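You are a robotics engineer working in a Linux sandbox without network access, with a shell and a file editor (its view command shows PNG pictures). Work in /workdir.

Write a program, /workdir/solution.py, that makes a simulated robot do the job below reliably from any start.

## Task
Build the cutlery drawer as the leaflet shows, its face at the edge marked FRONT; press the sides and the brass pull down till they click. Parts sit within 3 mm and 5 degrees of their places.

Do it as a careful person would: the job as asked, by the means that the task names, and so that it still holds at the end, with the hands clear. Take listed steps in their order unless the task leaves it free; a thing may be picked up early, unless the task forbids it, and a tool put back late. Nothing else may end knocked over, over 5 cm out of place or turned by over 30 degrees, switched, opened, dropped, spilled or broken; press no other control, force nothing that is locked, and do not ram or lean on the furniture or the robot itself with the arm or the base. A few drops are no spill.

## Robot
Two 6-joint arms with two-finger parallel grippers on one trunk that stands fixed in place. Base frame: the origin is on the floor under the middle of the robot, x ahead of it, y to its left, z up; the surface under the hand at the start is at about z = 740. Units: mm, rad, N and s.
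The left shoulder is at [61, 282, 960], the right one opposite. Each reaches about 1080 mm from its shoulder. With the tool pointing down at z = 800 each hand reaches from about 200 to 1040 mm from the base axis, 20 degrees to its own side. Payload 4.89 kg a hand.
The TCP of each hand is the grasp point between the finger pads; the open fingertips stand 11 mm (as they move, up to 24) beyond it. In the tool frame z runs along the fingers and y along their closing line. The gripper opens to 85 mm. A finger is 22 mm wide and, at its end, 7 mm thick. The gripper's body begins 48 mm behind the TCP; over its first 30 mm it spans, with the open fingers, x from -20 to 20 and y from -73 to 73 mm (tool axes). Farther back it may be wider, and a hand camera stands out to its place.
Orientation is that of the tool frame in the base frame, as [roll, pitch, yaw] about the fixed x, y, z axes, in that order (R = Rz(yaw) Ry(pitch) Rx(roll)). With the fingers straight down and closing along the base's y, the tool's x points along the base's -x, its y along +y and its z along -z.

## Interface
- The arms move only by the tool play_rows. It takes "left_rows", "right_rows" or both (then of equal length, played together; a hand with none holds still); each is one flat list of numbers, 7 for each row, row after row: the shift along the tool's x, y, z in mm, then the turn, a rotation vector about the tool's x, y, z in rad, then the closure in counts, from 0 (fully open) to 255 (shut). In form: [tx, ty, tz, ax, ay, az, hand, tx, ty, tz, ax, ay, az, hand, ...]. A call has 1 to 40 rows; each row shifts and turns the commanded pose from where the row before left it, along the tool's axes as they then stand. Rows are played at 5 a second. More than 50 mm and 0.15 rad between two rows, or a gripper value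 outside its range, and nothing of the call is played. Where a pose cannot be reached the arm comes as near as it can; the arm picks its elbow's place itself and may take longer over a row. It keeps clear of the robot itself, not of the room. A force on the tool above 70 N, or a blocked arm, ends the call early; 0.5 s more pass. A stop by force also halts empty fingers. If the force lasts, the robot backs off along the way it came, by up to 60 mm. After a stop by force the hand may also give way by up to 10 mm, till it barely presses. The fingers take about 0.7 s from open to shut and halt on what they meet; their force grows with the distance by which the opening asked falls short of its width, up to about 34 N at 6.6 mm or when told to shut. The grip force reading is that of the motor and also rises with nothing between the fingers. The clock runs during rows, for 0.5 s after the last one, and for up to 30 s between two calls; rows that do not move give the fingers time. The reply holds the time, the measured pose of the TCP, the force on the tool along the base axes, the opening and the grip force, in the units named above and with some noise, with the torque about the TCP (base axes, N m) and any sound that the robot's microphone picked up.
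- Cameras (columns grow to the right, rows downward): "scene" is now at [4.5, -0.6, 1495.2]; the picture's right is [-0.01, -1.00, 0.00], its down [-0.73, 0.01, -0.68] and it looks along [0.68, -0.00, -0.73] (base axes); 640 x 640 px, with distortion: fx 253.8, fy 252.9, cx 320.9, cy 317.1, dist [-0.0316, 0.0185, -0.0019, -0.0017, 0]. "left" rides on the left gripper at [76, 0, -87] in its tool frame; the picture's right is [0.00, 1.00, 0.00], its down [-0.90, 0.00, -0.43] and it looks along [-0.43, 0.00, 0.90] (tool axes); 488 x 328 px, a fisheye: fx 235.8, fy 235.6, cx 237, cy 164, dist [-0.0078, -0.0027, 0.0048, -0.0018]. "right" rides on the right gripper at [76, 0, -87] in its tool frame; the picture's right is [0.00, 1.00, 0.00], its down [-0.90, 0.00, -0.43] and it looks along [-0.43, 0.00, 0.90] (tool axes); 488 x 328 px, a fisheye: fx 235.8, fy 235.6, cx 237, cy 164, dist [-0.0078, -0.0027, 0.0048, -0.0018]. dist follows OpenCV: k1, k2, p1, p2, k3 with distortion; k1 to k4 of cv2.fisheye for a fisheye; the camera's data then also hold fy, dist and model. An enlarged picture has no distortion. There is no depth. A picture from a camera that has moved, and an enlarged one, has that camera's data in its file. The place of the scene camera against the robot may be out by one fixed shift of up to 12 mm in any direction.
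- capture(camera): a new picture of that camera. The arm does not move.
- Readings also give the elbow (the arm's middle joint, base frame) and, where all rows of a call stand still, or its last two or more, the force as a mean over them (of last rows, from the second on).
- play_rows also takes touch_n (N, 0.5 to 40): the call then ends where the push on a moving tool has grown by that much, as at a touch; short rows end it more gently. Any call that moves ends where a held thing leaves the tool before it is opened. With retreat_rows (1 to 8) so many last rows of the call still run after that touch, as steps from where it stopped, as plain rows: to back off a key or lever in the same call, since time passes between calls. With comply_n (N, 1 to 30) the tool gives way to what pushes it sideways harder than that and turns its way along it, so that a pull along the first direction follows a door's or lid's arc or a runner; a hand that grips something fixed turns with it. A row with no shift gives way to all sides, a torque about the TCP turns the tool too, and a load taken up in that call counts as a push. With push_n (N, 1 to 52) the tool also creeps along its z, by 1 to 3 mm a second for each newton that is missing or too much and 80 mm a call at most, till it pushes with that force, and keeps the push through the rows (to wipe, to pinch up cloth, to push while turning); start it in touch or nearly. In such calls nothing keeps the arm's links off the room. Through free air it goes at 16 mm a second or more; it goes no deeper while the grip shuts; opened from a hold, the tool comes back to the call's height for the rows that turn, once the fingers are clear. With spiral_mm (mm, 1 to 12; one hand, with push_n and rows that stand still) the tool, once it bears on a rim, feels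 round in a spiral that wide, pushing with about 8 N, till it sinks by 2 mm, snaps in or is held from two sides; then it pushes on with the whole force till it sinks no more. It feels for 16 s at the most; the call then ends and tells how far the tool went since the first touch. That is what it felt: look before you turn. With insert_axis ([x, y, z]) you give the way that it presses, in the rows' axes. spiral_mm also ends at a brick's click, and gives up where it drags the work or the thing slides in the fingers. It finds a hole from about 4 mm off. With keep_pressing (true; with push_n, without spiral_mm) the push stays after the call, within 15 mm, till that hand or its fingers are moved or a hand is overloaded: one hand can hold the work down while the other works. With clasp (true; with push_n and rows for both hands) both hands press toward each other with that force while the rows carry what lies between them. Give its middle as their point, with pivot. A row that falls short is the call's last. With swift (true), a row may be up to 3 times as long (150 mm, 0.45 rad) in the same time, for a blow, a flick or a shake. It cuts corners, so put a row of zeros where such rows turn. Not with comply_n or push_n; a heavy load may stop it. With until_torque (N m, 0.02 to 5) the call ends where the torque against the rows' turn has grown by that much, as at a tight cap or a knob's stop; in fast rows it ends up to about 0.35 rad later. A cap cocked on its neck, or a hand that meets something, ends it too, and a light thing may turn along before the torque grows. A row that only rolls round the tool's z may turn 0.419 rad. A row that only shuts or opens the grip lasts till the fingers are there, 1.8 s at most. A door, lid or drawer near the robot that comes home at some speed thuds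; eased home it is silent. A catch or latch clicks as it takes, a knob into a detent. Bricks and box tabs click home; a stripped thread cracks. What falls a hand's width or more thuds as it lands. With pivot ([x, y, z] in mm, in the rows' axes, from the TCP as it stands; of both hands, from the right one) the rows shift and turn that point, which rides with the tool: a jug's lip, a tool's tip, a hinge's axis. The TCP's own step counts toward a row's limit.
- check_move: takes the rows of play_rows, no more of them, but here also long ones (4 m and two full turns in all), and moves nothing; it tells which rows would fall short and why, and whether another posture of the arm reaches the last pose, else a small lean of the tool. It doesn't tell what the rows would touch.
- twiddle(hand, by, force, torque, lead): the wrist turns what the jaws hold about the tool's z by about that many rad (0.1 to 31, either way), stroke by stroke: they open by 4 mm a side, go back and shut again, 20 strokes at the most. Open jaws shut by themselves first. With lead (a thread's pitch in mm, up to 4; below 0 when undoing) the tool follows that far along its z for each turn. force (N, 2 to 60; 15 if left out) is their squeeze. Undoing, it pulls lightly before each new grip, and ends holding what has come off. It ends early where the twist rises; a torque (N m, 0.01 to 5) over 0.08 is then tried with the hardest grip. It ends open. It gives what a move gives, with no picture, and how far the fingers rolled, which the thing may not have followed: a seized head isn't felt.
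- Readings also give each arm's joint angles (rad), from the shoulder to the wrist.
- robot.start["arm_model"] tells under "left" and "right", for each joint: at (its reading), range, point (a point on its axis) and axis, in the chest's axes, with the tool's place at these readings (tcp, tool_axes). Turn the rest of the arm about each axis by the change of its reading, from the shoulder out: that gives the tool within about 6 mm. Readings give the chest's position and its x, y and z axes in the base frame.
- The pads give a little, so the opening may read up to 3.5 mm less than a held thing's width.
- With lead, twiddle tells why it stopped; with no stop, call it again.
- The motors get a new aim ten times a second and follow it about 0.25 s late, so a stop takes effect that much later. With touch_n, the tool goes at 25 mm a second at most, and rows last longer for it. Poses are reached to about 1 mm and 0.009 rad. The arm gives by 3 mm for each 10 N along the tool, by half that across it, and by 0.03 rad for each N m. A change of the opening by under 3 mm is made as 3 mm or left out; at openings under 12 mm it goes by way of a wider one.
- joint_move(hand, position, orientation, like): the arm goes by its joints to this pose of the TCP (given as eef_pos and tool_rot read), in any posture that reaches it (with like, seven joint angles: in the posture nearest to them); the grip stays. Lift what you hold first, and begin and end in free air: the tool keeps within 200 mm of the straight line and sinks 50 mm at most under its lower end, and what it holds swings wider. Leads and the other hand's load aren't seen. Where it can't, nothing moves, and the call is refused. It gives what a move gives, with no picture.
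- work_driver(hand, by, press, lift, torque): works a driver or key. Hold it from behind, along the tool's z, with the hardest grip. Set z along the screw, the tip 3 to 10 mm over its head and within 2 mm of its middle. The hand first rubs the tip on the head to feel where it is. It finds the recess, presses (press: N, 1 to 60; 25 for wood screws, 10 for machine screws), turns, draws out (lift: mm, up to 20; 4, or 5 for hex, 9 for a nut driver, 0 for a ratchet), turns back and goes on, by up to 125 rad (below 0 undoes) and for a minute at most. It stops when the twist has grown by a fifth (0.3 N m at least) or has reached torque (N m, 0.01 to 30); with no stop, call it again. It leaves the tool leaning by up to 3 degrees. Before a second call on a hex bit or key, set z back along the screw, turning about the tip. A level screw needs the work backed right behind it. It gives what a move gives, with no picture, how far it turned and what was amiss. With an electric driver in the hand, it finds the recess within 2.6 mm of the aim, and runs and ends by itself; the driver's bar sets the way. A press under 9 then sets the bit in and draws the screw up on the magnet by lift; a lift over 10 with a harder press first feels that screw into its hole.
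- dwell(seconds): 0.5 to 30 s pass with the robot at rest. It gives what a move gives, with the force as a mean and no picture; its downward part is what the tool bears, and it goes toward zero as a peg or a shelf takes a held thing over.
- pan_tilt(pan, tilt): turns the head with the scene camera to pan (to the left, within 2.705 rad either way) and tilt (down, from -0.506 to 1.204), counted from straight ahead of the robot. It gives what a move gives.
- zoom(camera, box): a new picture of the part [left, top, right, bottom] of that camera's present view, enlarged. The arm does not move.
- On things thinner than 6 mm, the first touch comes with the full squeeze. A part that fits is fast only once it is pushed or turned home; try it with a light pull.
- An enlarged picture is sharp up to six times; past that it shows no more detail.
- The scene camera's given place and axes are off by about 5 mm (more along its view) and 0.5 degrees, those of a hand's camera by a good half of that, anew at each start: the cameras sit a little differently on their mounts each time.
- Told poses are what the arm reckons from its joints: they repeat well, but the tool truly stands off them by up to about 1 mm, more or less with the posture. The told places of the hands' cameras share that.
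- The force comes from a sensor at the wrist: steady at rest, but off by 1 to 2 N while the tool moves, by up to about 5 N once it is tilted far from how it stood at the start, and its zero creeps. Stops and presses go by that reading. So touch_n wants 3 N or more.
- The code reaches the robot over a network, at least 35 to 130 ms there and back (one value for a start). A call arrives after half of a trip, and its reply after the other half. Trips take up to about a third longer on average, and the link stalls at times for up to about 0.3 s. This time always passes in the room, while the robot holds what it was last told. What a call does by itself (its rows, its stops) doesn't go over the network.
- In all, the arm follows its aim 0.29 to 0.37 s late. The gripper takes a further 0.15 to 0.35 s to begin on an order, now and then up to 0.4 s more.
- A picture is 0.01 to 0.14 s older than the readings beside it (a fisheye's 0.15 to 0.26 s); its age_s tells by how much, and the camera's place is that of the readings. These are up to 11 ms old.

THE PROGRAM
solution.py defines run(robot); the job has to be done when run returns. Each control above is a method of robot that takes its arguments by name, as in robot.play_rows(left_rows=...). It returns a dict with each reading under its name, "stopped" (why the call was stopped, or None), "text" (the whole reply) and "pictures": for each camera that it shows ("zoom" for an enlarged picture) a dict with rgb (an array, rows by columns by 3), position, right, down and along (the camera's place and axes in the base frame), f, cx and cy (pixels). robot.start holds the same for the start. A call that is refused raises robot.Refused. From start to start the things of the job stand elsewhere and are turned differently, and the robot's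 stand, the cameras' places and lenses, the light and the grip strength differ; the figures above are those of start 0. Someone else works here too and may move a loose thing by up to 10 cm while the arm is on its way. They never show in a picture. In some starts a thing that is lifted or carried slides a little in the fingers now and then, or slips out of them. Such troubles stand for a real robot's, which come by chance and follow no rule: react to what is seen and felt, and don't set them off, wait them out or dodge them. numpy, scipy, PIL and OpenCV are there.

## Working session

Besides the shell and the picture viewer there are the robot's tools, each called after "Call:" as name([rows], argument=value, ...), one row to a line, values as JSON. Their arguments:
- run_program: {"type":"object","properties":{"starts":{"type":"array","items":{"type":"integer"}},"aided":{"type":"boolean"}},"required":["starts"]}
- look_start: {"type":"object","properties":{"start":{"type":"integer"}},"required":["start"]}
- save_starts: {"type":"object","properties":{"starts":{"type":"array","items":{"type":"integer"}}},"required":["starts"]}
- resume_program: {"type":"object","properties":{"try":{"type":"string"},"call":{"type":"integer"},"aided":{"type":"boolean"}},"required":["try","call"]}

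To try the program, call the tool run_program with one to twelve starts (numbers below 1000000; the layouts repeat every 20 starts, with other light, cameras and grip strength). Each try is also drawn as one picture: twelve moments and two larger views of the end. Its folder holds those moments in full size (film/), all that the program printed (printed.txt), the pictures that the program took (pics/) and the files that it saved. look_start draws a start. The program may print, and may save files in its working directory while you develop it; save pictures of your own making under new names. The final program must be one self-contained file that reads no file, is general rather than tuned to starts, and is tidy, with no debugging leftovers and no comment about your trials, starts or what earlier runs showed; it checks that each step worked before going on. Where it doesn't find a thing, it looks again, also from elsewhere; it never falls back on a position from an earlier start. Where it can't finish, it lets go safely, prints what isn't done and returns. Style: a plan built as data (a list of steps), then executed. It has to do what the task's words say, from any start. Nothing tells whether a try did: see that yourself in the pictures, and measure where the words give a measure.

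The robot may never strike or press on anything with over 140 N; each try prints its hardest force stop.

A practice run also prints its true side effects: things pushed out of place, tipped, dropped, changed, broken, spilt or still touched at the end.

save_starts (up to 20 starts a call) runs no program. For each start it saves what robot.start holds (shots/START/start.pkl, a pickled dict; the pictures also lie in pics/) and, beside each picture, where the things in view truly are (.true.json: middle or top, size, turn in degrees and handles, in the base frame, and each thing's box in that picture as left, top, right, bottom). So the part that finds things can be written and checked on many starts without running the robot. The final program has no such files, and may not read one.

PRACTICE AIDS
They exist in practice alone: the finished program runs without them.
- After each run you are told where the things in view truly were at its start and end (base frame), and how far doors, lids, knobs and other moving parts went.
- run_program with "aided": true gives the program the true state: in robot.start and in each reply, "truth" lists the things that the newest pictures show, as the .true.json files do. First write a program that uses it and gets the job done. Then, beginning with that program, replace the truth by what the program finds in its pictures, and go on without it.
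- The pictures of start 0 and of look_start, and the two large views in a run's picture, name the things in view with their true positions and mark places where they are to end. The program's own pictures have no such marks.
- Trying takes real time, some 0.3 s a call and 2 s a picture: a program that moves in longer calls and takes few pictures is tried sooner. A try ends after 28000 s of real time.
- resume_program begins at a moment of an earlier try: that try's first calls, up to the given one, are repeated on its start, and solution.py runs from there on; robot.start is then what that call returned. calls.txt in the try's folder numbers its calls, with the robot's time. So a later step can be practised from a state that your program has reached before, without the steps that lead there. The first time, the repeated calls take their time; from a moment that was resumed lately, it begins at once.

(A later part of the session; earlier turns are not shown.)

```bash
cd /workdir && cat src/70_planning.py src/75_cell.py
```

```text
# ---------------------------------------------------------------------------------------------
# Planning of grasps, ways and places
# ---------------------------------------------------------------------------------------------

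WIDEST_GRASP = 70.0
GRASP_DEPTHS = (32.0, 24.0, 17.0, 13.5)
GRASP_TILTS = (0.0, -0.17, 0.17, -0.35, 0.35, -0.52, 0.52, -0.7, 0.7)
GRASP_OFFSETS = (0.0, -20.0, 20.0, -40.0, 40.0, -70.0, 70.0)
TRAVEL_MARGIN = 20.0


@dataclass
class Grasp:
    """The tool's pose in the part's frame, the width held and the opening to come with."""
    tool: np.ndarray
    width: float
    opening: int
    cost: float


@lru_cache(maxsize=None)
def grasps(name, axis, sign):
    """The grasps that come at the shape along one of its axes, the firmest first."""
    shape, found = SHAPES[name], []
    inward = sign * np.eye(3)[axis]
    for centre, half in zip(shape.holds.centres, shape.holds.halves):
        deepest = 2 * half[axis] - 2
        depths = sorted({min(depth, deepest) for depth in GRASP_DEPTHS})
        for closing, flip in itertools.product({0, 1, 2} - {axis}, (1, -1)):
            width, across = 2 * half[closing], flip * np.eye(3)[closing]
            along = np.cross(across, inward)
            frame = np.eye(4)
            frame[:3] = np.column_stack([along, across, inward, centre - half[axis] * inward])
            for depth, tilt, offset in itertools.product(depths, GRASP_TILTS, GRASP_OFFSETS):
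                if width > WIDEST_GRASP or abs(offset) > max(abs(half @ along) - 25, 0):
                    continue
                tip = shift(offset + depth / 2 * np.tan(tilt), 0, depth - 11 * abs(np.sin(tilt)))
                tool = frame @ tip @ spin(Y, tilt) @ shift(z=-tip_reach(width))
                cost = (6 * abs(tilt) + abs(offset) / 14 + (depths[-1] - depth) / 7
                        + abs(centre @ across) / 20)
                found.append(Grasp(tool, width, int(width + (18 if width > 15 else 14)), cost))
                found.append(Grasp(tool, width, int(width + 8), cost + 1.5))
    return sorted(found, key=lambda grasp: grasp.cost)


def grasps_from_above(part):
    axis = int(np.abs(part.pose[2, :3]).argmax())
    return grasps(part.name, axis, -np.sign(part.pose[2, axis]))


def raised(pose, height):
    return shift(z=height) @ pose


def clearance(boxes, obstacles):
    return min(boxes.gap(obstacles), boxes.lowest() - TABLE)


def free_height(boxes, obstacles, margin):
    """How far the boxes have to rise to be clear of the obstacles."""
    return next((height for height in np.arange(margin, 200.0, 2.0)
                 if boxes.at(shift(z=height)).gap(obstacles) >= margin), 200.0)


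def holder(arms, part):
    return next((arm for arm in arms if arm.load is part), None)


class Spot:
    """A pose at which a part is to be taken or let go, with the obstacles there."""

    def __init__(self, shape, pose, obstacles):
        self.pose, self.own, self.obstacles = pose, shape.boxes.at(pose), obstacles
        self.lift = free_height(self.own, obstacles, 6.0) + 12

    def cost(self, arm, grasp):
        """What it costs the arm to use this grasp here; infinite if it can't."""
        tool, strain = self.pose @ grasp.tool, 0.0
        for pose in (tool, raised(tool, self.lift), tool @ shift(z=-60)):
            posture = arm.posture(pose)
            strain = max(strain, posture.strain)
            if tool[2, 2] > -0.7 or not posture.easy:
                return np.inf
        gripper = gripper_boxes(grasp.opening)
        if (gripper.at(tool).gap(self.own) < 1
                or gripper_boxes(round(grasp.width)).at(tool).lowest() < TABLE + 1):
            return np.inf
        hand = joined(gripper.at(tool @ shift(z=-back)) for back in (0, 20, 45))
        room = (hand + arm.posture(tool).boxes().grown(12)).gap(self.obstacles, 6.0)
        return strain + max(0, 6 - room) / 2 if room > 1.2 else np.inf


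@dataclass
class Transfer:
    """Which arm holds a part, how, and the pose at which it takes it or lets go of it."""
    arm: Arm
    grasp: Grasp
    goal: np.ndarray
    cost: float


def ways_to_hold(arms, obstacles, part):
    """The ways to take the part where it is, the firmest first; or the way it is held."""
    arm = holder(arms, part)
    if arm:
        yield Transfer(arm, replace(arm.grasp, tool=inverse(arm.hold), cost=0.0), part.pose, 0.0)
        return
    spot = Spot(part.shape, part.pose, obstacles)
    for grasp, arm in itertools.product(grasps_from_above(part), arms):
        cost = grasp.cost + spot.cost(arm, grasp)
        if np.isfinite(cost):
            yield Transfer(arm, grasp, part.pose, cost)


def ways_to_seat(arms, obstacles, name, goal):
    """The ways to hold a part at its goal, or at a pose that is alike."""
    for turn in SHAPES[name].symmetries:
        yield from ways_to_hold(arms, obstacles, Part(name, goal @ turn))


def plan_transfer(arms, world, part, goal, holds=None):
    """The best way to take the part to the goal, or to a pose that is alike; None if there is none."""
    obstacles = world.obstacles(without=[part])
    spots = [Spot(part.shape, goal @ turn, obstacles) for turn in part.shape.symmetries]
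    best = Transfer(None, None, None, np.inf)
    for hold in ways_to_hold(arms, obstacles, part) if holds is None else holds:
        arm, grasp = hold.arm, hold.grasp
        if grasp.cost > best.cost:
            break
        for spot in spots:
            turns = [arm.posture(pose @ grasp.tool).turn for pose in (part.pose, spot.pose)]
            cost = hold.cost + spot.cost(arm, grasp) + 0.15 * abs(turns[1] - turns[0])
            if cost < best.cost:
                best = Transfer(arm, grasp, spot.pose, cost)
    return best if best.arm else None


def varied(holds, count):
    """The best of the holds, but only one for each place and slant of a hand."""
    chosen = {}
    for hold in sorted(holds, key=lambda hold: hold.cost):
        tool = hold.grasp.tool
        mark = *np.rint(tool[:3, :3].ravel() * 2), *np.rint(tool[:3, 3] @ tool[:3, :2] / 15)
        chosen.setdefault((hold.arm.side, *mark), hold)
    return list(chosen.values())[:count]


def plan_meeting(world, part, giver, taker):
    """A pose of the part above the table at which both hands can hold it; None if there is none."""
    tools = giver.grasp.tool, taker.grasp.tool
    across = unit(carry(tools[1], -240 * Z) - carry(tools[0], -240 * Z))
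    down = tools[0][:3, 2] + tools[1][:3, 2] - 0.1 * tools[0][:3, 0]
    ahead = unit(np.cross(down, across))
    frame = np.eye(4)
    frame[:3, :3] = np.column_stack([ahead, across, np.cross(ahead, across)])
    facing = spin(Z, np.pi * (giver.arm.sign > 0)) @ inverse(frame)
    obstacles = world.obstacles(without=[part])
    leans = sorted(itertools.product((0, -0.4, 0.4), (0, -0.4, 0.4), (0, -0.4, 0.4, -0.8, 0.8)),
                   key=np.linalg.norm)
    for height, lean, ahead in itertools.product((140, 190, 250), leans, (170, 90)):
        pose = make_pose((world.table[0, 0] + ahead, 0, TABLE + height), lean) @ facing
        sides = []
        for hold in (giver, taker):
            poses = [pose @ hold.grasp.tool @ shift(z=-back) for back in (0, 110)]
            postures = [hold.arm.posture(tool) for tool in poses]
            if all(posture.easy and posture.strain < 0.5 for posture in postures):
                sides.append((joined(gripper_boxes(hold.grasp.opening).at(tool) for tool in poses),
                              joined(posture.boxes() for posture in postures)))
        if len(sides) == 2 and sides[0][1].gap(sides[1][1]) > 30 and clearance(
                joined([*sides[0], *sides[1], part.shape.boxes.at(pose)]), obstacles) > 30:
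            return pose
    return None


def plan_handover(arms, world, part, goal):
    """How one hand takes the part, where it passes it on, and how the other takes it to the goal."""
    obstacles = world.obstacles(without=[part])
    pairs = itertools.product(varied(ways_to_hold(arms, obstacles, part), 60),
                              varied(ways_to_seat(arms, obstacles, part.name, goal), 60))
    tried = 0
    for giver, taker in sorted(pairs, key=lambda pair: pair[0].cost + pair[1].cost):
        hands = (joined(gripper_boxes(hold.grasp.opening).at(hold.grasp.tool @ shift(z=-back))
                        for back in (0, 25, 50)) for hold in (giver, taker))
        if giver.arm is not taker.arm and tried < 30 and Boxes.gap(*hands, 13.0) > 12:
            meeting, tried = plan_meeting(world, part, giver, taker), tried + 1
            if meeting is not None:
                return giver, meeting, taker
    return None


def finished_drawer(steps):
    return SHAPES["bottom"].boxes + joined(SHAPES[step.part].boxes.at(step.seat) for step in steps)


def reach_to_spare(arm, name, pose, lift):
    """The arm's spare reach with the tool pointing down at the part's top, lifted."""
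    return arm.posture(look_down(pose[:3, 3] + (SHAPES[name].half[2] + lift) * Z)).spare


def swept(boxes, start, goal):
    """The boxes at several points of a straight push from the start to the goal."""
    return joined(boxes.at(moved_to(start, place))
                  for place in np.linspace(start[:3, 3], goal[:3, 3], 5))


def in_the_way(world, site, steps):
    """The loose parts that would hinder the bottom's way to the site or the work there."""
    path = swept(world.bottom.shape.boxes, world.bottom.pose, site)
    drawer = finished_drawer(steps).at(site)
    return [part for part in world.loose if not world.racked(part)
            and (part.boxes().gap(path) < 12 or part.boxes().gap(drawer, 80) < 50)]


def rehearse(arms, world, site, steps):
    """The cost of all transfers with the bottom at the site."""
    world, total = world.imagined(), 0.0
    for part in in_the_way(world, site, steps):
        part.pose = None
    world.set_drawer(site)
    for step in steps:
        part, goal = world.next_part(step.part), site @ step.seat
        if not any(ways_to_seat(arms, world.obstacles(without=[part]), part.name, goal)):
            total += 100
        elif part.pose is not None:
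            transfer = plan_transfer(arms, world, part, goal)
            total += min(transfer.cost if transfer else np.inf, 20 if world.racked(part) else 8)
        part.pose, part.seat = goal, step.seat
    return total


def plan_site(arms, world, steps):
    """Where on the table the arms can best build the drawer."""
    start, finished, bottom = world.bottom.pose, finished_drawer(steps), world.bottom.shape.boxes
    movable = [part for part in world.loose if not world.racked(part)]
    fixed = world.obstacles(without=[world.bottom, *movable])
    room = min(bottom.at(start).gap(fixed) - 2, 10)
    fetchers = {part.name: [arm for arm in arms if reach_to_spare(arm, part.name, part.pose, 0) > 0]
                for part in world.loose if part not in movable}
    options = []
    for dx, dy in itertools.product(range(0, -300, -12), range(-120, 121, 20)):
        site = shift(dx, dy) @ start
        overhang = world.table[0, 0] - bottom.at(site).corners()[..., 0].min()
        if (dx or dy) and (overhang > 15 or swept(bottom, start, site).gap(fixed) < room):
            continue
        spares = np.array([max(reach_to_spare(arm, step.part, site @ step.seat, 70)
                               for arm in fetchers.get(step.part) or arms) for step in steps])
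        cost = (np.sum(np.maximum(25 - spares, 0) ** 2) / 600 + max(0, overhang + 10) / 12
                + max(0, 40 - finished.at(site).gap(fixed)) / 8 + np.hypot(dx, dy) / 100
                + 2 * bool(dx or dy) + 3 * len(in_the_way(world, site, steps)))
        options.append((cost, site))
    options.sort(key=lambda option: option[0])
    best, least = start, np.inf
    for cost, site in options[:40:2]:
        if cost > options[0][0] + (least - 20) / 4 + 1:
            break
        total = cost + rehearse(arms, world, site, steps)
        if total < least:
            best, least = site, total
    return best


def plan_parking(arms, world, part, keep_clear, onward=None):
    """A transfer that sets the part down, as it stands, at a free spot; if an onward goal is
    given, at one from which it can be taken there."""
    obstacles = world.obstacles(without=[part])
    holds = varied(ways_to_hold(arms, obstacles, part), 40)
    holds.sort(key=lambda hold: hold.grasp.cost)
    arm = holder(arms, part)
    rest = moved_to(squared(POINT_DOWN @ arm.hold if arm else part.pose), (0, 0, 0))
    rest = spin(Z, heading(part.pose) - heading(rest)) @ rest
    rest = raised(rest, TABLE - part.shape.boxes.at(rest).lowest())
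    topples = part.shape.hull.at(rest).lowest() > TABLE + 1
    if not holds or (topples and onward is not None):
        return None
    spots = [(np.hypot(x - part.pose[0, 3], y - part.pose[1, 3]) + 30 * abs(turn)
              + 2 * max(0, min(np.hypot(x - arm.base[0], y - arm.base[1]) for arm in arms) - 750),
              x, y, turn)
             for x, y, turn in itertools.product(range(440, 960, 25), range(-700, 701, 35),
                                                 np.arange(-3, 5) * np.pi / 4)]
    for margin in (65.0, 40.0, 25.0):
        poses = (shift(x, y) @ spin(Z, turn) @ rest for _, x, y, turn in sorted(spots))
        free = (pose for pose in poses for boxes in [part.shape.hull.at(pose)]
                if world.on_table(boxes, 25) and boxes.gap(obstacles + keep_clear, margin) == margin)
        for pose in itertools.islice(free, 0, 180, 3):
            transfer = plan_transfer(arms, world, part, pose, holds)
            if transfer and (onward is None or plan_transfer(arms, world, part, onward, ways_to_hold(
                    arms, obstacles, Part(part.name, transfer.goal)))):
                return transfer
    return None


def toward_base(arm, place):
    return unit((arm.base - place) * (1, 1, 0))


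def leaning_out(arm, place, lean, turn, aside=0.0):
    """The tool at a place, pointing down but for leans away from the arm's base and aside."""
    outward = -toward_base(arm, place)
    tool = look_down((0, 0, 0), np.arctan2(outward[1], outward[0]) + turn)
    return moved_to(make_pose(turn=lean * np.cross(outward, Z) + aside * outward) @ tool, place)


def viewpoint(arm, target, distance, turn, obstacles):
    """A pose of the tool, well above the table, from which its camera looks at the target."""
    for lean in np.arange(0, 0.85, 0.05):
        pose = leaning_out(arm, target, lean, turn)
        pose = moved_to(pose, 2 * target - carry(pose @ CAMERA_MOUNT, distance * Z))
        pose = raised(pose, max(0, TABLE + 150 - pose[2, 3]))
        if arm.posture(pose).easy and gripper_boxes(FULL_OPENING).at(pose).gap(obstacles) > 25:
            return pose
    return None


def plan_fingertip(arms, places, obstacles):
    """An arm and a pose that sets its shut fingertips on the first of the places, with room to
    carry them on to the others; None if there is none."""
    options = []
    for arm, lean, aside, turn in itertools.product(
            arms, np.arange(7) / 10, (0, -0.3, 0.3), np.arange(-4, 5) / 2):
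        pose = leaning_out(arm, places[0], lean, turn, aside) @ shift(z=-tip_reach(0))
        poses = [shift(*(place - places[0])) @ pose for place in places]
        postures = [arm.posture(raised(pose, height)) for pose in poses for height in (-15, 30)]
        if all(posture.easy for posture in postures):
            hand = joined(gripper_boxes(0).at(raised(pose, 8)) for pose in poses)
            room = (hand + postures[0].boxes().grown(8)).gap(obstacles, 6.0)
            cost = (8 * np.hypot(lean, aside) + max(posture.strain for posture in postures) - room
                    + 0.1 * abs(postures[0].turn - arm.posture(arm.pose).turn)
                    + np.linalg.norm(arm.pose[:3, 3] - places[0]) / 400)
            options += [(cost, arm, pose)] if room > 0 else []
    return min(options, key=lambda option: option[0])[1:] if options else None


def top_of(part):
    """The middle of the part's upper face."""
    return part.pose[:3, 3] + part.shape.half[np.abs(part.pose[2, :3]).argmax()] * Z


def plan_drag(arms, world, part):
    """A shift over the table that brings a part to where it is easier to take; or None."""
    obstacles, boxes, options = world.obstacles(without=[part]), part.shape.hull, []
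    room = min(part.boxes().gap(obstacles) - 1, 12)
    for angle, length in itertools.product(np.arange(12) * np.pi / 6, (50, 90, 140)):
        way = length * spin(Z, angle)[:3, 0]
        goal = shift(*way) @ part.pose
        if world.on_table(boxes.at(goal), 25) and swept(boxes, part.pose, goal).gap(obstacles) >= room:
            holds = itertools.islice(ways_to_hold(arms, obstacles.grown(8), Part(part.name, goal)), 8)
            options.append((min((hold.cost for hold in holds), default=np.inf) + length / 100, way))
    top = top_of(part)
    return next((way for cost, way in sorted(options, key=lambda option: option[0])
                 if np.isfinite(cost) and plan_fingertip(arms, [top, top + way], obstacles)), None)


def within_reach(arm, pose):
    """The pose, drawn toward the arm's base till the arm reaches it."""
    for distance in range(0, 400, 10):
        nearer = shift(*(distance * toward_base(arm, pose[:3, 3]))) @ pose
        if arm.posture(nearer).spare > 8:
            return nearer
    return pose


def plan_route(arm, start, goal, moving, obstacles):
    """Poses to go through to the goal, low but clear of the obstacles.  The moving boxes are
    those of the gripper and its load, in the tool frame."""
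    ends = [(end[:3, 3], max(clearance(moving.at(end), obstacles), 0)) for end in (start, goal)]

    def free(pose):
        posture = arm.posture(pose)
        wanted = min(gap - 1 + max(0, np.linalg.norm(pose[:3, 3] - place) - 60) / 4
                     for place, gap in ends)
        return (posture.feasible and posture.boxes().gap(obstacles) > 10
                and clearance(moving.at(pose), obstacles) >= min(wanted, TRAVEL_MARGIN))

    def passable(corners):
        ways = (arm.way(first, second, 25.0, 0.12) for first, second in zip(corners, corners[1:]))
        return all(free(pose) for way in ways for pose in way)

    def routes():
        yield [goal]
        heights = np.arange(min(start[2, 3], goal[2, 3]), 1150, 12.0)
        overheads = [[within_reach(arm, raised(end, max(0, height - end[2, 3])))
                      for end in (start, goal)] for height in heights]
        for first, last in overheads:
            way = arm.way(first, last)
            middle = way[len(way) // 2]
            yield [first, last, goal]
            yield [first, shift(*(100 * toward_base(arm, middle[:3, 3]))) @ middle, last, goal]
        random = np.random.default_rng(0)
        for first, last in random.choice(overheads + [[start, goal]], 150):
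            turned, moved = random.choice([first, *arm.way(first, last)], 2)
            detour = moved_to(turned, moved[:3, 3] + random.uniform((-200, -200, 0), 200))
            yield [first, detour, last, goal]

    route = next((corners for corners in routes() if passable([start, *corners])), None)
    if route is None:
        raise Setback(f"the {arm.side} hand has no clear way")
    return route


# ---------------------------------------------------------------------------------------------
# The robot in its surroundings
# ---------------------------------------------------------------------------------------------

HAND_MOUNT = (1.8, 1.8, 4.5, 0.004, 0.004, 0.004)
SCENE_MOUNT = (10.0, 10.0, 12.0, 0.01, 0.01, 0.01)
HAND_DRIFT = (0.3, 0.4, 0.6, 0.001, 0.001, 0.001)
SCENE_DRIFT = (1.5, 1.5, 2.0, 0.0005, 0.0005, 0.002)
REST_PLACE = np.array([420.0, 680.0, 1030.0])


def surroundings(place, radius):
    return place + radius * np.array([X, -X, Y, -Y])


class Cell:
    """The arms, the cameras and what is known of the table."""

    def __init__(self, robot, names):
        self.link, self.world = Link(robot), World(names)
        self.arms = [Arm(self.link, side) for side in HANDS]
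        self.mounts = {side: Estimate(np.eye(4), HAND_MOUNT) for side in HANDS}
        self.mounts["scene"] = Estimate(np.eye(4), SCENE_MOUNT)
        self.overview = self.picture(robot.start["pictures"]["scene"], "scene")

    @property
    def clicked(self):
        """Whether a part that isn't counted as built in yet has clicked home."""
        return self.link.latched > sum(bool(part.shape.catches) for part in self.world.built)

    def other(self, arm):
        return self.arms[1 - self.arms.index(arm)]

    def picture(self, data, camera):
        return Picture(data, self.mounts[camera], joined(arm.boxes() for arm in self.arms))

    def capture(self, arm):
        reply = self.link.call("capture", camera=arm.side)
        return self.picture(reply["pictures"][arm.side], arm.side)

    def zoom(self, camera, view, points):
        """An enlarged picture of the part of the camera's view that shows the points."""
        pixels = view.project(points)
        low, high = pixels.min(0), pixels.max(0)
        size = np.clip((high - low).max() + 6, view.size.max() / 7, view.size.min())
        corner = np.clip((low + high - size) / 2, 0, view.size - size)
        box = [int(value) for value in (*corner, *(corner + size))]
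        return self.picture(self.link.call("zoom", camera=camera, box=box)["pictures"]["zoom"], camera)

    def from_afar(self, place, radius):
        """The scene camera's picture of what lies within the radius of a place."""
        return self.zoom("scene", self.overview, surroundings(place, radius))

    def close_ups(self, arm, part, from_afar=()):
        """The hand's picture of the part, enlarged too if that is small.  Where the scene camera's
        picture of some parts is added, both cameras get mounts that may be fitted to agree."""
        pictures = [self.capture(arm)]
        corners = part.shape.hull.at(part.pose).grown(12).corners()[0]
        if np.ptp(pictures[0].project(corners), axis=0).max() < 220:
            pictures.append(self.zoom(arm.side, pictures[0], corners))
        if from_afar:
            mount = Estimate(self.mounts[arm.side].pose, HAND_DRIFT)
            for picture in pictures:
                picture.mount = mount
            corners = joined(each.boxes() for each in from_afar).grown(15).corners()
            pictures.append(self.zoom("scene", self.overview, corners.reshape(-1, 3)))
            pictures[-1].mount = Estimate(self.mounts["scene"].pose, SCENE_DRIFT)
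        return pictures

    def travel(self, arm, goal):
        """Move the arm, with its load, clear of all that is known."""
        obstacles = self.world.obstacles(without=[arm.load]) + self.other(arm).boxes()
        arm.move(*plan_route(arm, arm.aim, goal, arm.moving(), obstacles))

    def rest(self, arm):
        """Take the arm out of the way."""
        pose = look_down(REST_PLACE * (1, arm.sign, 1))
        if np.linalg.norm(arm.pose[:3, 3] - pose[:3, 3]) > 20:
            self.travel(arm, pose)

    def engage(self, arm):
        """Leave the table to this arm."""
        self.rest(self.other(arm))

    def view(self, arm, target, distance, turn=0.0):
        """A picture of the target by the arm's camera, or None if the arm can't get there."""
        pose = viewpoint(arm, target, distance, turn, self.world.obstacles())
        if pose is None:
            return None
        self.engage(arm)
        self.travel(arm, pose)
        if not arm.load:
            arm.set_opening(FULL_OPENING)
        return self.capture(arm)

    def nearest(self, place):
        """The arms, first the one that is at work or else nearer to the place."""
        return sorted(self.arms, key=lambda arm: (not arm.load, np.linalg.norm(arm.base - place)))
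```

```bash
cd /workdir && cat src/80_survey.py
```

```text
# ---------------------------------------------------------------------------------------------
# Finding things
# ---------------------------------------------------------------------------------------------

SURE, LIKELY, DOUBTFUL = 0.72, 0.6, 0.48
FLOATING = (12.0, 12.0, 12.0, 0.01, 0.01, 0.06)
CLOSE = (4.0, 4.0, 2.0, 0.03, 0.03, 0.04)
STANDING = (6.0, 6.0, 0.05, 0.002, 0.002, 0.06)
SLIDING = (5.0, 5.0, 0.3, 0.001, 0.001, 0.03)
SEARCH_ORDER = ("inner front", "back", "face", "till", "right side", "left side", "cross divider",
                "long divider", "short divider", "pull")


def usual_rests(name):
    """How the part stands on the table or in a rack."""
    half = SHAPES[name].half
    return [shift(z=TABLE + floor + half[2]) for floor in (0, RACK_FLOOR)[:1 + (half[1] < 10)]]


def odd_rests(name, floors):
    """How the thing may lie or lean, rolled about its length, at these heights above the table."""
    shape = SHAPES[name]
    rolls = np.arange(4 if len(shape.symmetries) > 2 else 8) * np.pi / 4
    return [shift(z=TABLE + floor - shape.boxes.at(spin(X, roll)).lowest()) @ spin(X, roll)
            for roll in rolls for floor in floors]


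def rivals(world, part):
    """The names of the parts, not yet found, that this one may be taken for."""
    return [other.name for other in world.parts
            if other.pose is None and other.name == LOOKALIKES.get(part.name)]


def search(world, part, pictures, rests, spread, region):
    """The best finding of the part in a region of the table, or None."""
    known = world.solids(without=[part]).grown(1.5)
    poses = candidates(pictures, part.shape, rests, spread, known, region, 6)
    return identify(part.name, poses, pictures, spread, known, rivals(world, part))


def search_upright(world, part, pictures, region):
    return search(world, part, pictures, usual_rests(part.name), RESTING, region)


def search_fallen(world, part, pictures, region, floors=(4,)):
    return search(world, part, pictures, odd_rests(part.name, floors), LEANING, region)


def accept(part, finding, least):
    if finding and finding.score >= least:
        part.pose = upright(part.shape, settled(part.shape, finding.pose))
    return part.pose is not None


def tiles(cell):
    """Enlarged pictures of the whole table."""
    (front, right), (_, left) = cell.world.table
    return [cell.from_afar(np.array([front + 270, y, TABLE]), 280)
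            for y in np.linspace(right + 190, left - 190, 5)]


def sweep(cell):
    """Pictures from the hands, of one piece of the table after the other."""
    for x, y in ((780, 350), (780, -350), (1000, -380), (1000, 380), (560, 400), (560, 0),
                 (560, -400), (950, 0), (850, -600), (850, 600)):
        place = np.array([x, y, TABLE])
        picture = cell.view(cell.nearest(place)[0], place, 330)
        if picture:
            yield picture


def ink(picture, pose, known):
    """The shares of print and of hidden spots on the strip where the word FRONT would be."""
    points = carry(pose, np.mgrid[-70:70:1.0, -105:-65:1.0, 6:7].transpose(1, 2, 3, 0)[:, :, 0])
    pixels = picture.project(points)
    hidden = (known + picture.arms.grown(4)).hide(picture.eye, points.reshape(-1, 3))
    seen = picture.shows(pixels) & ~hidden.reshape(points.shape[:2])
    light = picture.sample(picture.smooth.mean(2), pixels)
    ground = cv2.morphologyEx(light, cv2.MORPH_CLOSE, np.ones((11, 11), np.uint8))
    return np.mean(seen & (light < 0.87 * ground)), np.mean(~seen)


def turn_to_front(world, pictures):
    """Turn the bottom's frame so that the printed edge is its front; returns whether the print
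    itself was seen."""
    known = world.solids(without=[world.bottom]).grown(5)
    poses = [world.bottom.pose, end_for_end(world.bottom.pose)]
    shares = np.array([np.mean([ink(picture, pose, known) for picture in pictures], 0)
                       for pose in poses])
    world.bottom.pose = poses[np.argmax(shares @ (1, 0.01))]
    return shares[:, 0].max() > 0.015


def calibrate(cell, far_pictures):
    """Find the bottom, and on it how the cameras sit on their mounts.  Returns the pictures."""
    world, bottom = cell.world, cell.world.bottom
    finding = search(world, bottom, far_pictures, usual_rests("bottom"), FLOATING, world.table)
    if not accept(bottom, finding, 0.3):
        raise Setback("the drawer's bottom isn't to be seen")
    place = np.r_[bottom.pose[:2, 3], TABLE + bottom.shape.half[2]]
    bottom.pose = shift(*place) @ spin(Z, heading(bottom.pose))
    pictures = []
    for arm in cell.arms:
        for distance, turn in ((330, -0.3), (280, -1.4), (250, 0.9)):
            pictures.append(cell.view(arm, place, distance, arm.sign * turn))
    pictures = [picture for picture in pictures if picture]
    estimate = Estimate(bottom.pose, (15, 15, 0.3, 0.001, 0.001, 0.05))
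    near, far = ([Sighting(picture, bottom.shape, estimate, Boxes()) for picture in group]
                 for group in (pictures, far_pictures))
    fit(near, [estimate], (30, 15, 8))
    fit(near, [estimate, *(cell.mounts[side] for side in HANDS)], (8, 4, 2, 1))
    fit(far, [cell.mounts["scene"]], (30, 15, 8, 4, 2, 1))
    if judge(pictures, bottom.shape, estimate.pose, Boxes()).score < 0.3:
        raise Setback("the hands' cameras don't show the drawer's bottom where it seemed to be")
    bottom.pose = estimate.pose
    return pictures


def find_leaflet(world, picture):
    """The leaflet leans away from the robot; find where its white foot meets the table."""
    half = world.leaflet.shape.half
    rest = shift(z=TABLE + 6) @ spin(X, -0.62) @ shift(z=half[2])
    rim = np.array([(x, 0, -1) for x in np.linspace(-1, 1, 12)]
                   + [(x, 0, z) for x in (-1, 1) for z in np.linspace(-0.9, -0.5, 4)])
    turns = np.array([spin(Z, yaw - np.pi / 2) @ rest for yaw in np.linspace(-0.3, 0.3, 13)])
    (front, right), (rear, left) = world.table
    places = np.mgrid[front + 200:rear:10, right + 250:left - 250:15, 0:1].reshape(3, -1).T
    rates = np.zeros((len(turns), len(places)))
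    for (colour, margin), (row, turn) in itertools.product((("white", -8), ("table", 12)),
                                                           enumerate(turns)):
        pixels = picture.project(places[:, None] + carry(turn, rim * (half + margin)))
        rates[row] += picture.sample(np.uint8(picture.colours[colour]), pixels).mean(1)
    row, column = np.unravel_index(rates.argmax(), rates.shape)
    pose = shift(*places[column]) @ turns[row]
    world.leaflet.pose = refine([picture], world.leaflet.shape, pose, RESTING, Boxes(), (12, 6)).pose


def sunk(world, part, pictures, above):
    """The finding of the part somewhere straight under a pose, or None."""
    known = world.solids(without=[part])
    poses = (raised(squared(above), -drop) for drop in range(0, 200, 5))
    poses = itertools.takewhile(
        lambda pose: clearance(part.shape.boxes.at(pose), known.grown(-3)) > -3, poses)
    poses = sorted(poses, key=lambda pose: -judge(pictures, part.shape, pose, known).score)
    return identify(part.name, poses[:3], pictures, LEANING, known, rivals(world, part))


def search_around(world, part, pictures, near):
    """The best finding of a part that stands, or has fallen, near a pose; or None."""
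    region, drawer = world.around(near[:3, 3], 260), world.drawer().boxes.at(world.bottom.pose)
    by_drawer = len(world.built) > 1 and part.shape.hull.at(near).gap(drawer, 150) < 150
    floors = (4, 22, 57, 80) if by_drawer else (4, 22)
    findings = [sunk(world, part, pictures, near), search_upright(world, part, pictures, region),
                search_fallen(world, part, pictures, region, floors)]
    log('   found', [f and (round(f.score, 2), round(f.merit)) for f in findings])
    return likeliest(findings)


def look_for(cell, part, near):
    """Look for a part near a pose, from more and more sides and each time at the best finding
    so far; returns whether it was found."""
    place, pictures = np.r_[near[:2, 3], TABLE + 20], []
    for choice, turn, least in ((0, 0.0, SURE), (0, 1.3, LIKELY), (1, 0.0, LIKELY),
                                (0, -1.3, DOUBTFUL)):
        arm = cell.nearest(place)[choice]
        picture = cell.view(arm, place, 300, turn)
        if picture:
            close_by = surroundings(place, part.shape.half[0] + 90)
            pictures += [picture, cell.zoom(arm.side, picture, close_by), cell.from_afar(place, 260)]
            finding = search_around(cell.world, part, pictures, near)
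            if finding and finding.score > 0.4:
                in_view = np.linalg.norm(finding.pose[:3, 3] - place) < 100
                if accept(part, finding, least if in_view else SURE):
                    return True
                place = finding.pose[:3, 3]
    return False


def find_parts(cell, pictures):
    """Find the missing parts, the plainest first.  What is unsure is looked at from close by."""
    world, more = cell.world, sweep(cell)

    def missing():
        return [part for name in SEARCH_ORDER for part in world.parts
                if part.name == name and part.pose is None]

    for count in (2, 4, 4):
        pictures = pictures + list(itertools.islice(more, count if missing() else 0))
        for part in missing():
            accept(part, search_upright(world, part, pictures, world.table), SURE)
        for part in missing():
            finding = search_upright(world, part, pictures, world.table)
            if not accept(part, finding, SURE):
                finding = likeliest([finding, search_fallen(world, part, pictures, world.table)])
                if finding and not accept(part, finding, SURE) and finding.score > 0.4:
                    look_for(cell, part, finding.pose)


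def rack_goes_on(slot, pictures, known):
    """Whether the pictures show the long edges of a rack at this slot."""
    along = slot.axes[0][:, 0]
    points = slot.centres[0] + RACK_HEIGHT / 2 * Z + np.outer(np.linspace(-50, 50, 12), along)
    edges = Edges(points, np.tile(along, (12, 1)), np.tile(20 * Z, (12, 2, 1)), np.zeros(12, bool))
    clarities = [picture.match(seen, 10)[2] for picture in pictures
                 for seen in [picture.visible(edges, known)] if len(seen.points)]
    return len(clarities) > 0 and np.concatenate(clarities).mean() > 0.6


def map_racks(world, pictures):
    """Note the racks under the parts, with their empty slots."""
    known = world.solids().grown(12)
    for slot in (rack_slot(part.shape, part.pose) for part in world.loose):
        if not len(slot) or slot.gap(world.bottom.boxes()) < -5:
            continue
        world.racks += slot
        for step in (-20 * slot.axes[0][:, 1], 20 * slot.axes[0][:, 1]):
            beyond = (slot.at(shift(*(count * step))) for count in range(1, 6))
            world.racks += joined(itertools.takewhile(
                lambda empty: rack_goes_on(empty, pictures, known), beyond))


def map_table(world, pictures):
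    """Note how far the table's top reaches."""
    xs, ys = np.arange(300.0, 1400.0, 10.0), np.arange(-950.0, 951.0, 10.0)
    spots = np.stack(np.meshgrid(xs, ys, [TABLE], indexing="ij"), -1)[:, :, 0]
    bare = np.zeros(spots.shape[:2], np.uint8)
    for picture in pictures:
        pixels = picture.project(spots)
        bare |= picture.shows(pixels) & picture.sample(np.uint8(picture.colours["table"]), pixels)
    bare = cv2.morphologyEx(bare, cv2.MORPH_OPEN, np.ones((4, 4), np.uint8))
    labels = cv2.connectedComponents(bare)[1]
    top = (labels > 0) & (np.bincount(labels.ravel())[labels] > 400)
    rows, columns = xs[top.sum(1) > 15], ys[top.sum(0) > 12]
    if min(len(rows), len(columns)) < 40:
        raise Setback("the table isn't to be seen")
    world.table = np.array([[rows[0] + 22, columns[0]], [rows[-1], columns[-1]]])


def survey(cell):
    """Find everything on the table."""
    world = cell.world
    for arm in cell.arms:
        cell.rest(arm)
    whole = cell.from_afar(np.array([750.0, 0.0, TABLE]), 760)
    map_table(world, [whole])
    far_pictures = tiles(cell)
    near_pictures = calibrate(cell, far_pictures)
    map_table(world, [whole])
    find_leaflet(world, whole)
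    find_parts(cell, far_pictures + near_pictures[::3])
    turn_to_front(world, near_pictures)
    map_racks(world, far_pictures)


def find(cell, part):
    """Find a part that isn't where it was: first near there, then anywhere."""
    if part.last_pose is None or not look_for(cell, part, part.last_pose):
        for arm in cell.arms:
            cell.rest(arm)
        find_parts(cell, tiles(cell))
    if part.pose is None:
        raise Setback(f"the {part.name} isn't to be seen")


def find_lost(cell):
    for part in cell.world.parts:
        if part.pose is None and part.last_pose is not None:
            find(cell, part)


def confirm(world, part, pictures, earlier=()):
    """Measure a loose part from close by, and make sure that it is what and where it was."""
    twins = [other for other in world.loose if other.name == LOOKALIKES.get(part.name)]
    known, before = world.solids(without=[part]).grown(1.5), part.pose
    names = [twin.name for twin in twins]
    starts = (before, CLOSE), (settled(part.shape, squared(before)), STANDING)
    finding, square = (identify(part.name, [pose], [*earlier, *pictures], spread, known, names)
                       for pose, spread in starts)
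    if square and (not finding or square.score > finding.score - 0.05):
        finding = square
    log('   scores', finding and (round(finding.score, 2), round(judge(pictures, part.shape, finding.pose, known).score, 2)))
    if not finding or judge(pictures, part.shape, finding.pose, known).score < 0.42:
        for unsure in [part] + ([] if finding else twins):
            unsure.lose()
        raise Setback(f"the {part.name} isn't where it was")
    part.pose = nearest_alike(part.shape, settled(part.shape, finding.pose), before)
    if apart(part.shape, part.pose, before) > 12:
        raise Setback(f"the {part.name} stands otherwise than it seemed")


def lying(pose):
    """The bottom's pose, laid flat on the table."""
    return shift(*pose[:2, 3], TABLE + SHAPES["bottom"].half[2]) @ spin(Z, heading(pose))


def measure_drawer(world, pictures):
    """Fit the drawer, as far as it is built, to the pictures; search them if it has moved.
    Returns its sightings."""
    shape, before = world.drawer(), lying(world.bottom.pose)
    known = world.solids(without=world.built).grown(3)
    finding = refine(pictures, shape, before, SLIDING, known, (5.0, 2.5, 1.2, 0.8))
    if finding.score < SURE:
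        poses = candidates(pictures, shape, usual_rests("bottom"), RESTING, known,
                           world.around(before[:3, 3], 330), 4)
        poses = [lying(pose if pose[:3, 0] @ before[:3, 0] > 0 else end_for_end(pose)) for pose in poses]
        poses += [before @ shift(*way) for way in 12 * np.array([X, -X, Y, -Y])]
        finding = max([finding] + [refine(pictures, shape, pose, SLIDING, known) for pose in poses],
                      key=lambda found: found.score)
    log('   drawer %.2f' % finding.score)
    world.drawer_doubted = finding.score < 0.4
    if world.drawer_doubted:
        raise Setback("the drawer isn't where it was")
    world.set_drawer(lying(finding.pose))
    estimate = Estimate(world.bottom.pose, SLIDING)
    return [Sighting(picture, shape, estimate, known) for picture in pictures]


def look_at_drawer(cell):
    """Measure the drawer from above, or from afar if no hand gets there; returns the pictures."""
    place = cell.world.bottom.pose[:3, 3]
    views = (cell.view(arm, place, 290) for arm in cell.nearest(place))
    pictures = [next(filter(None, views), None) or cell.from_afar(place, 300)]
    measure_drawer(cell.world, pictures)
    return pictures


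def measure_part(world, part, pictures, pivot, spread, rounds, drawer):
    """Fit the part, in each round from the best of several changes about the pivot, and then
    together with the drawer's sightings and the cameras' mounts.  Returns how well the pictures
    bear it out."""
    known, best = world.solids(without=[part]).grown(0.5), part.pose
    for changes in rounds:
        fits = []
        for change in changes:
            estimate = Estimate(pivot @ change @ inverse(pivot) @ best, spread, pivot)
            sightings = [Sighting(picture, part.shape, estimate, known) for picture in pictures]
            fit(sightings, [estimate])
            score = judge(pictures, part.shape, estimate.pose, known).score
            fits.append((score - apart(part.shape, estimate.pose, part.pose) / 800, sightings))
        rating, sightings = max(fits, key=lambda fitted: fitted[0])
        best = sightings[0].estimate.pose
    unknowns = [estimate for sighting in sightings + drawer
                for estimate in (sighting.estimate, sighting.picture.mount)]
    fit(sightings + drawer, list(dict.fromkeys(unknowns)), (1.5, 0.8))
    part.pose = sightings[0].estimate.pose
    if drawer:
        world.set_drawer(level(drawer[0].estimate.pose))
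    return rating
```

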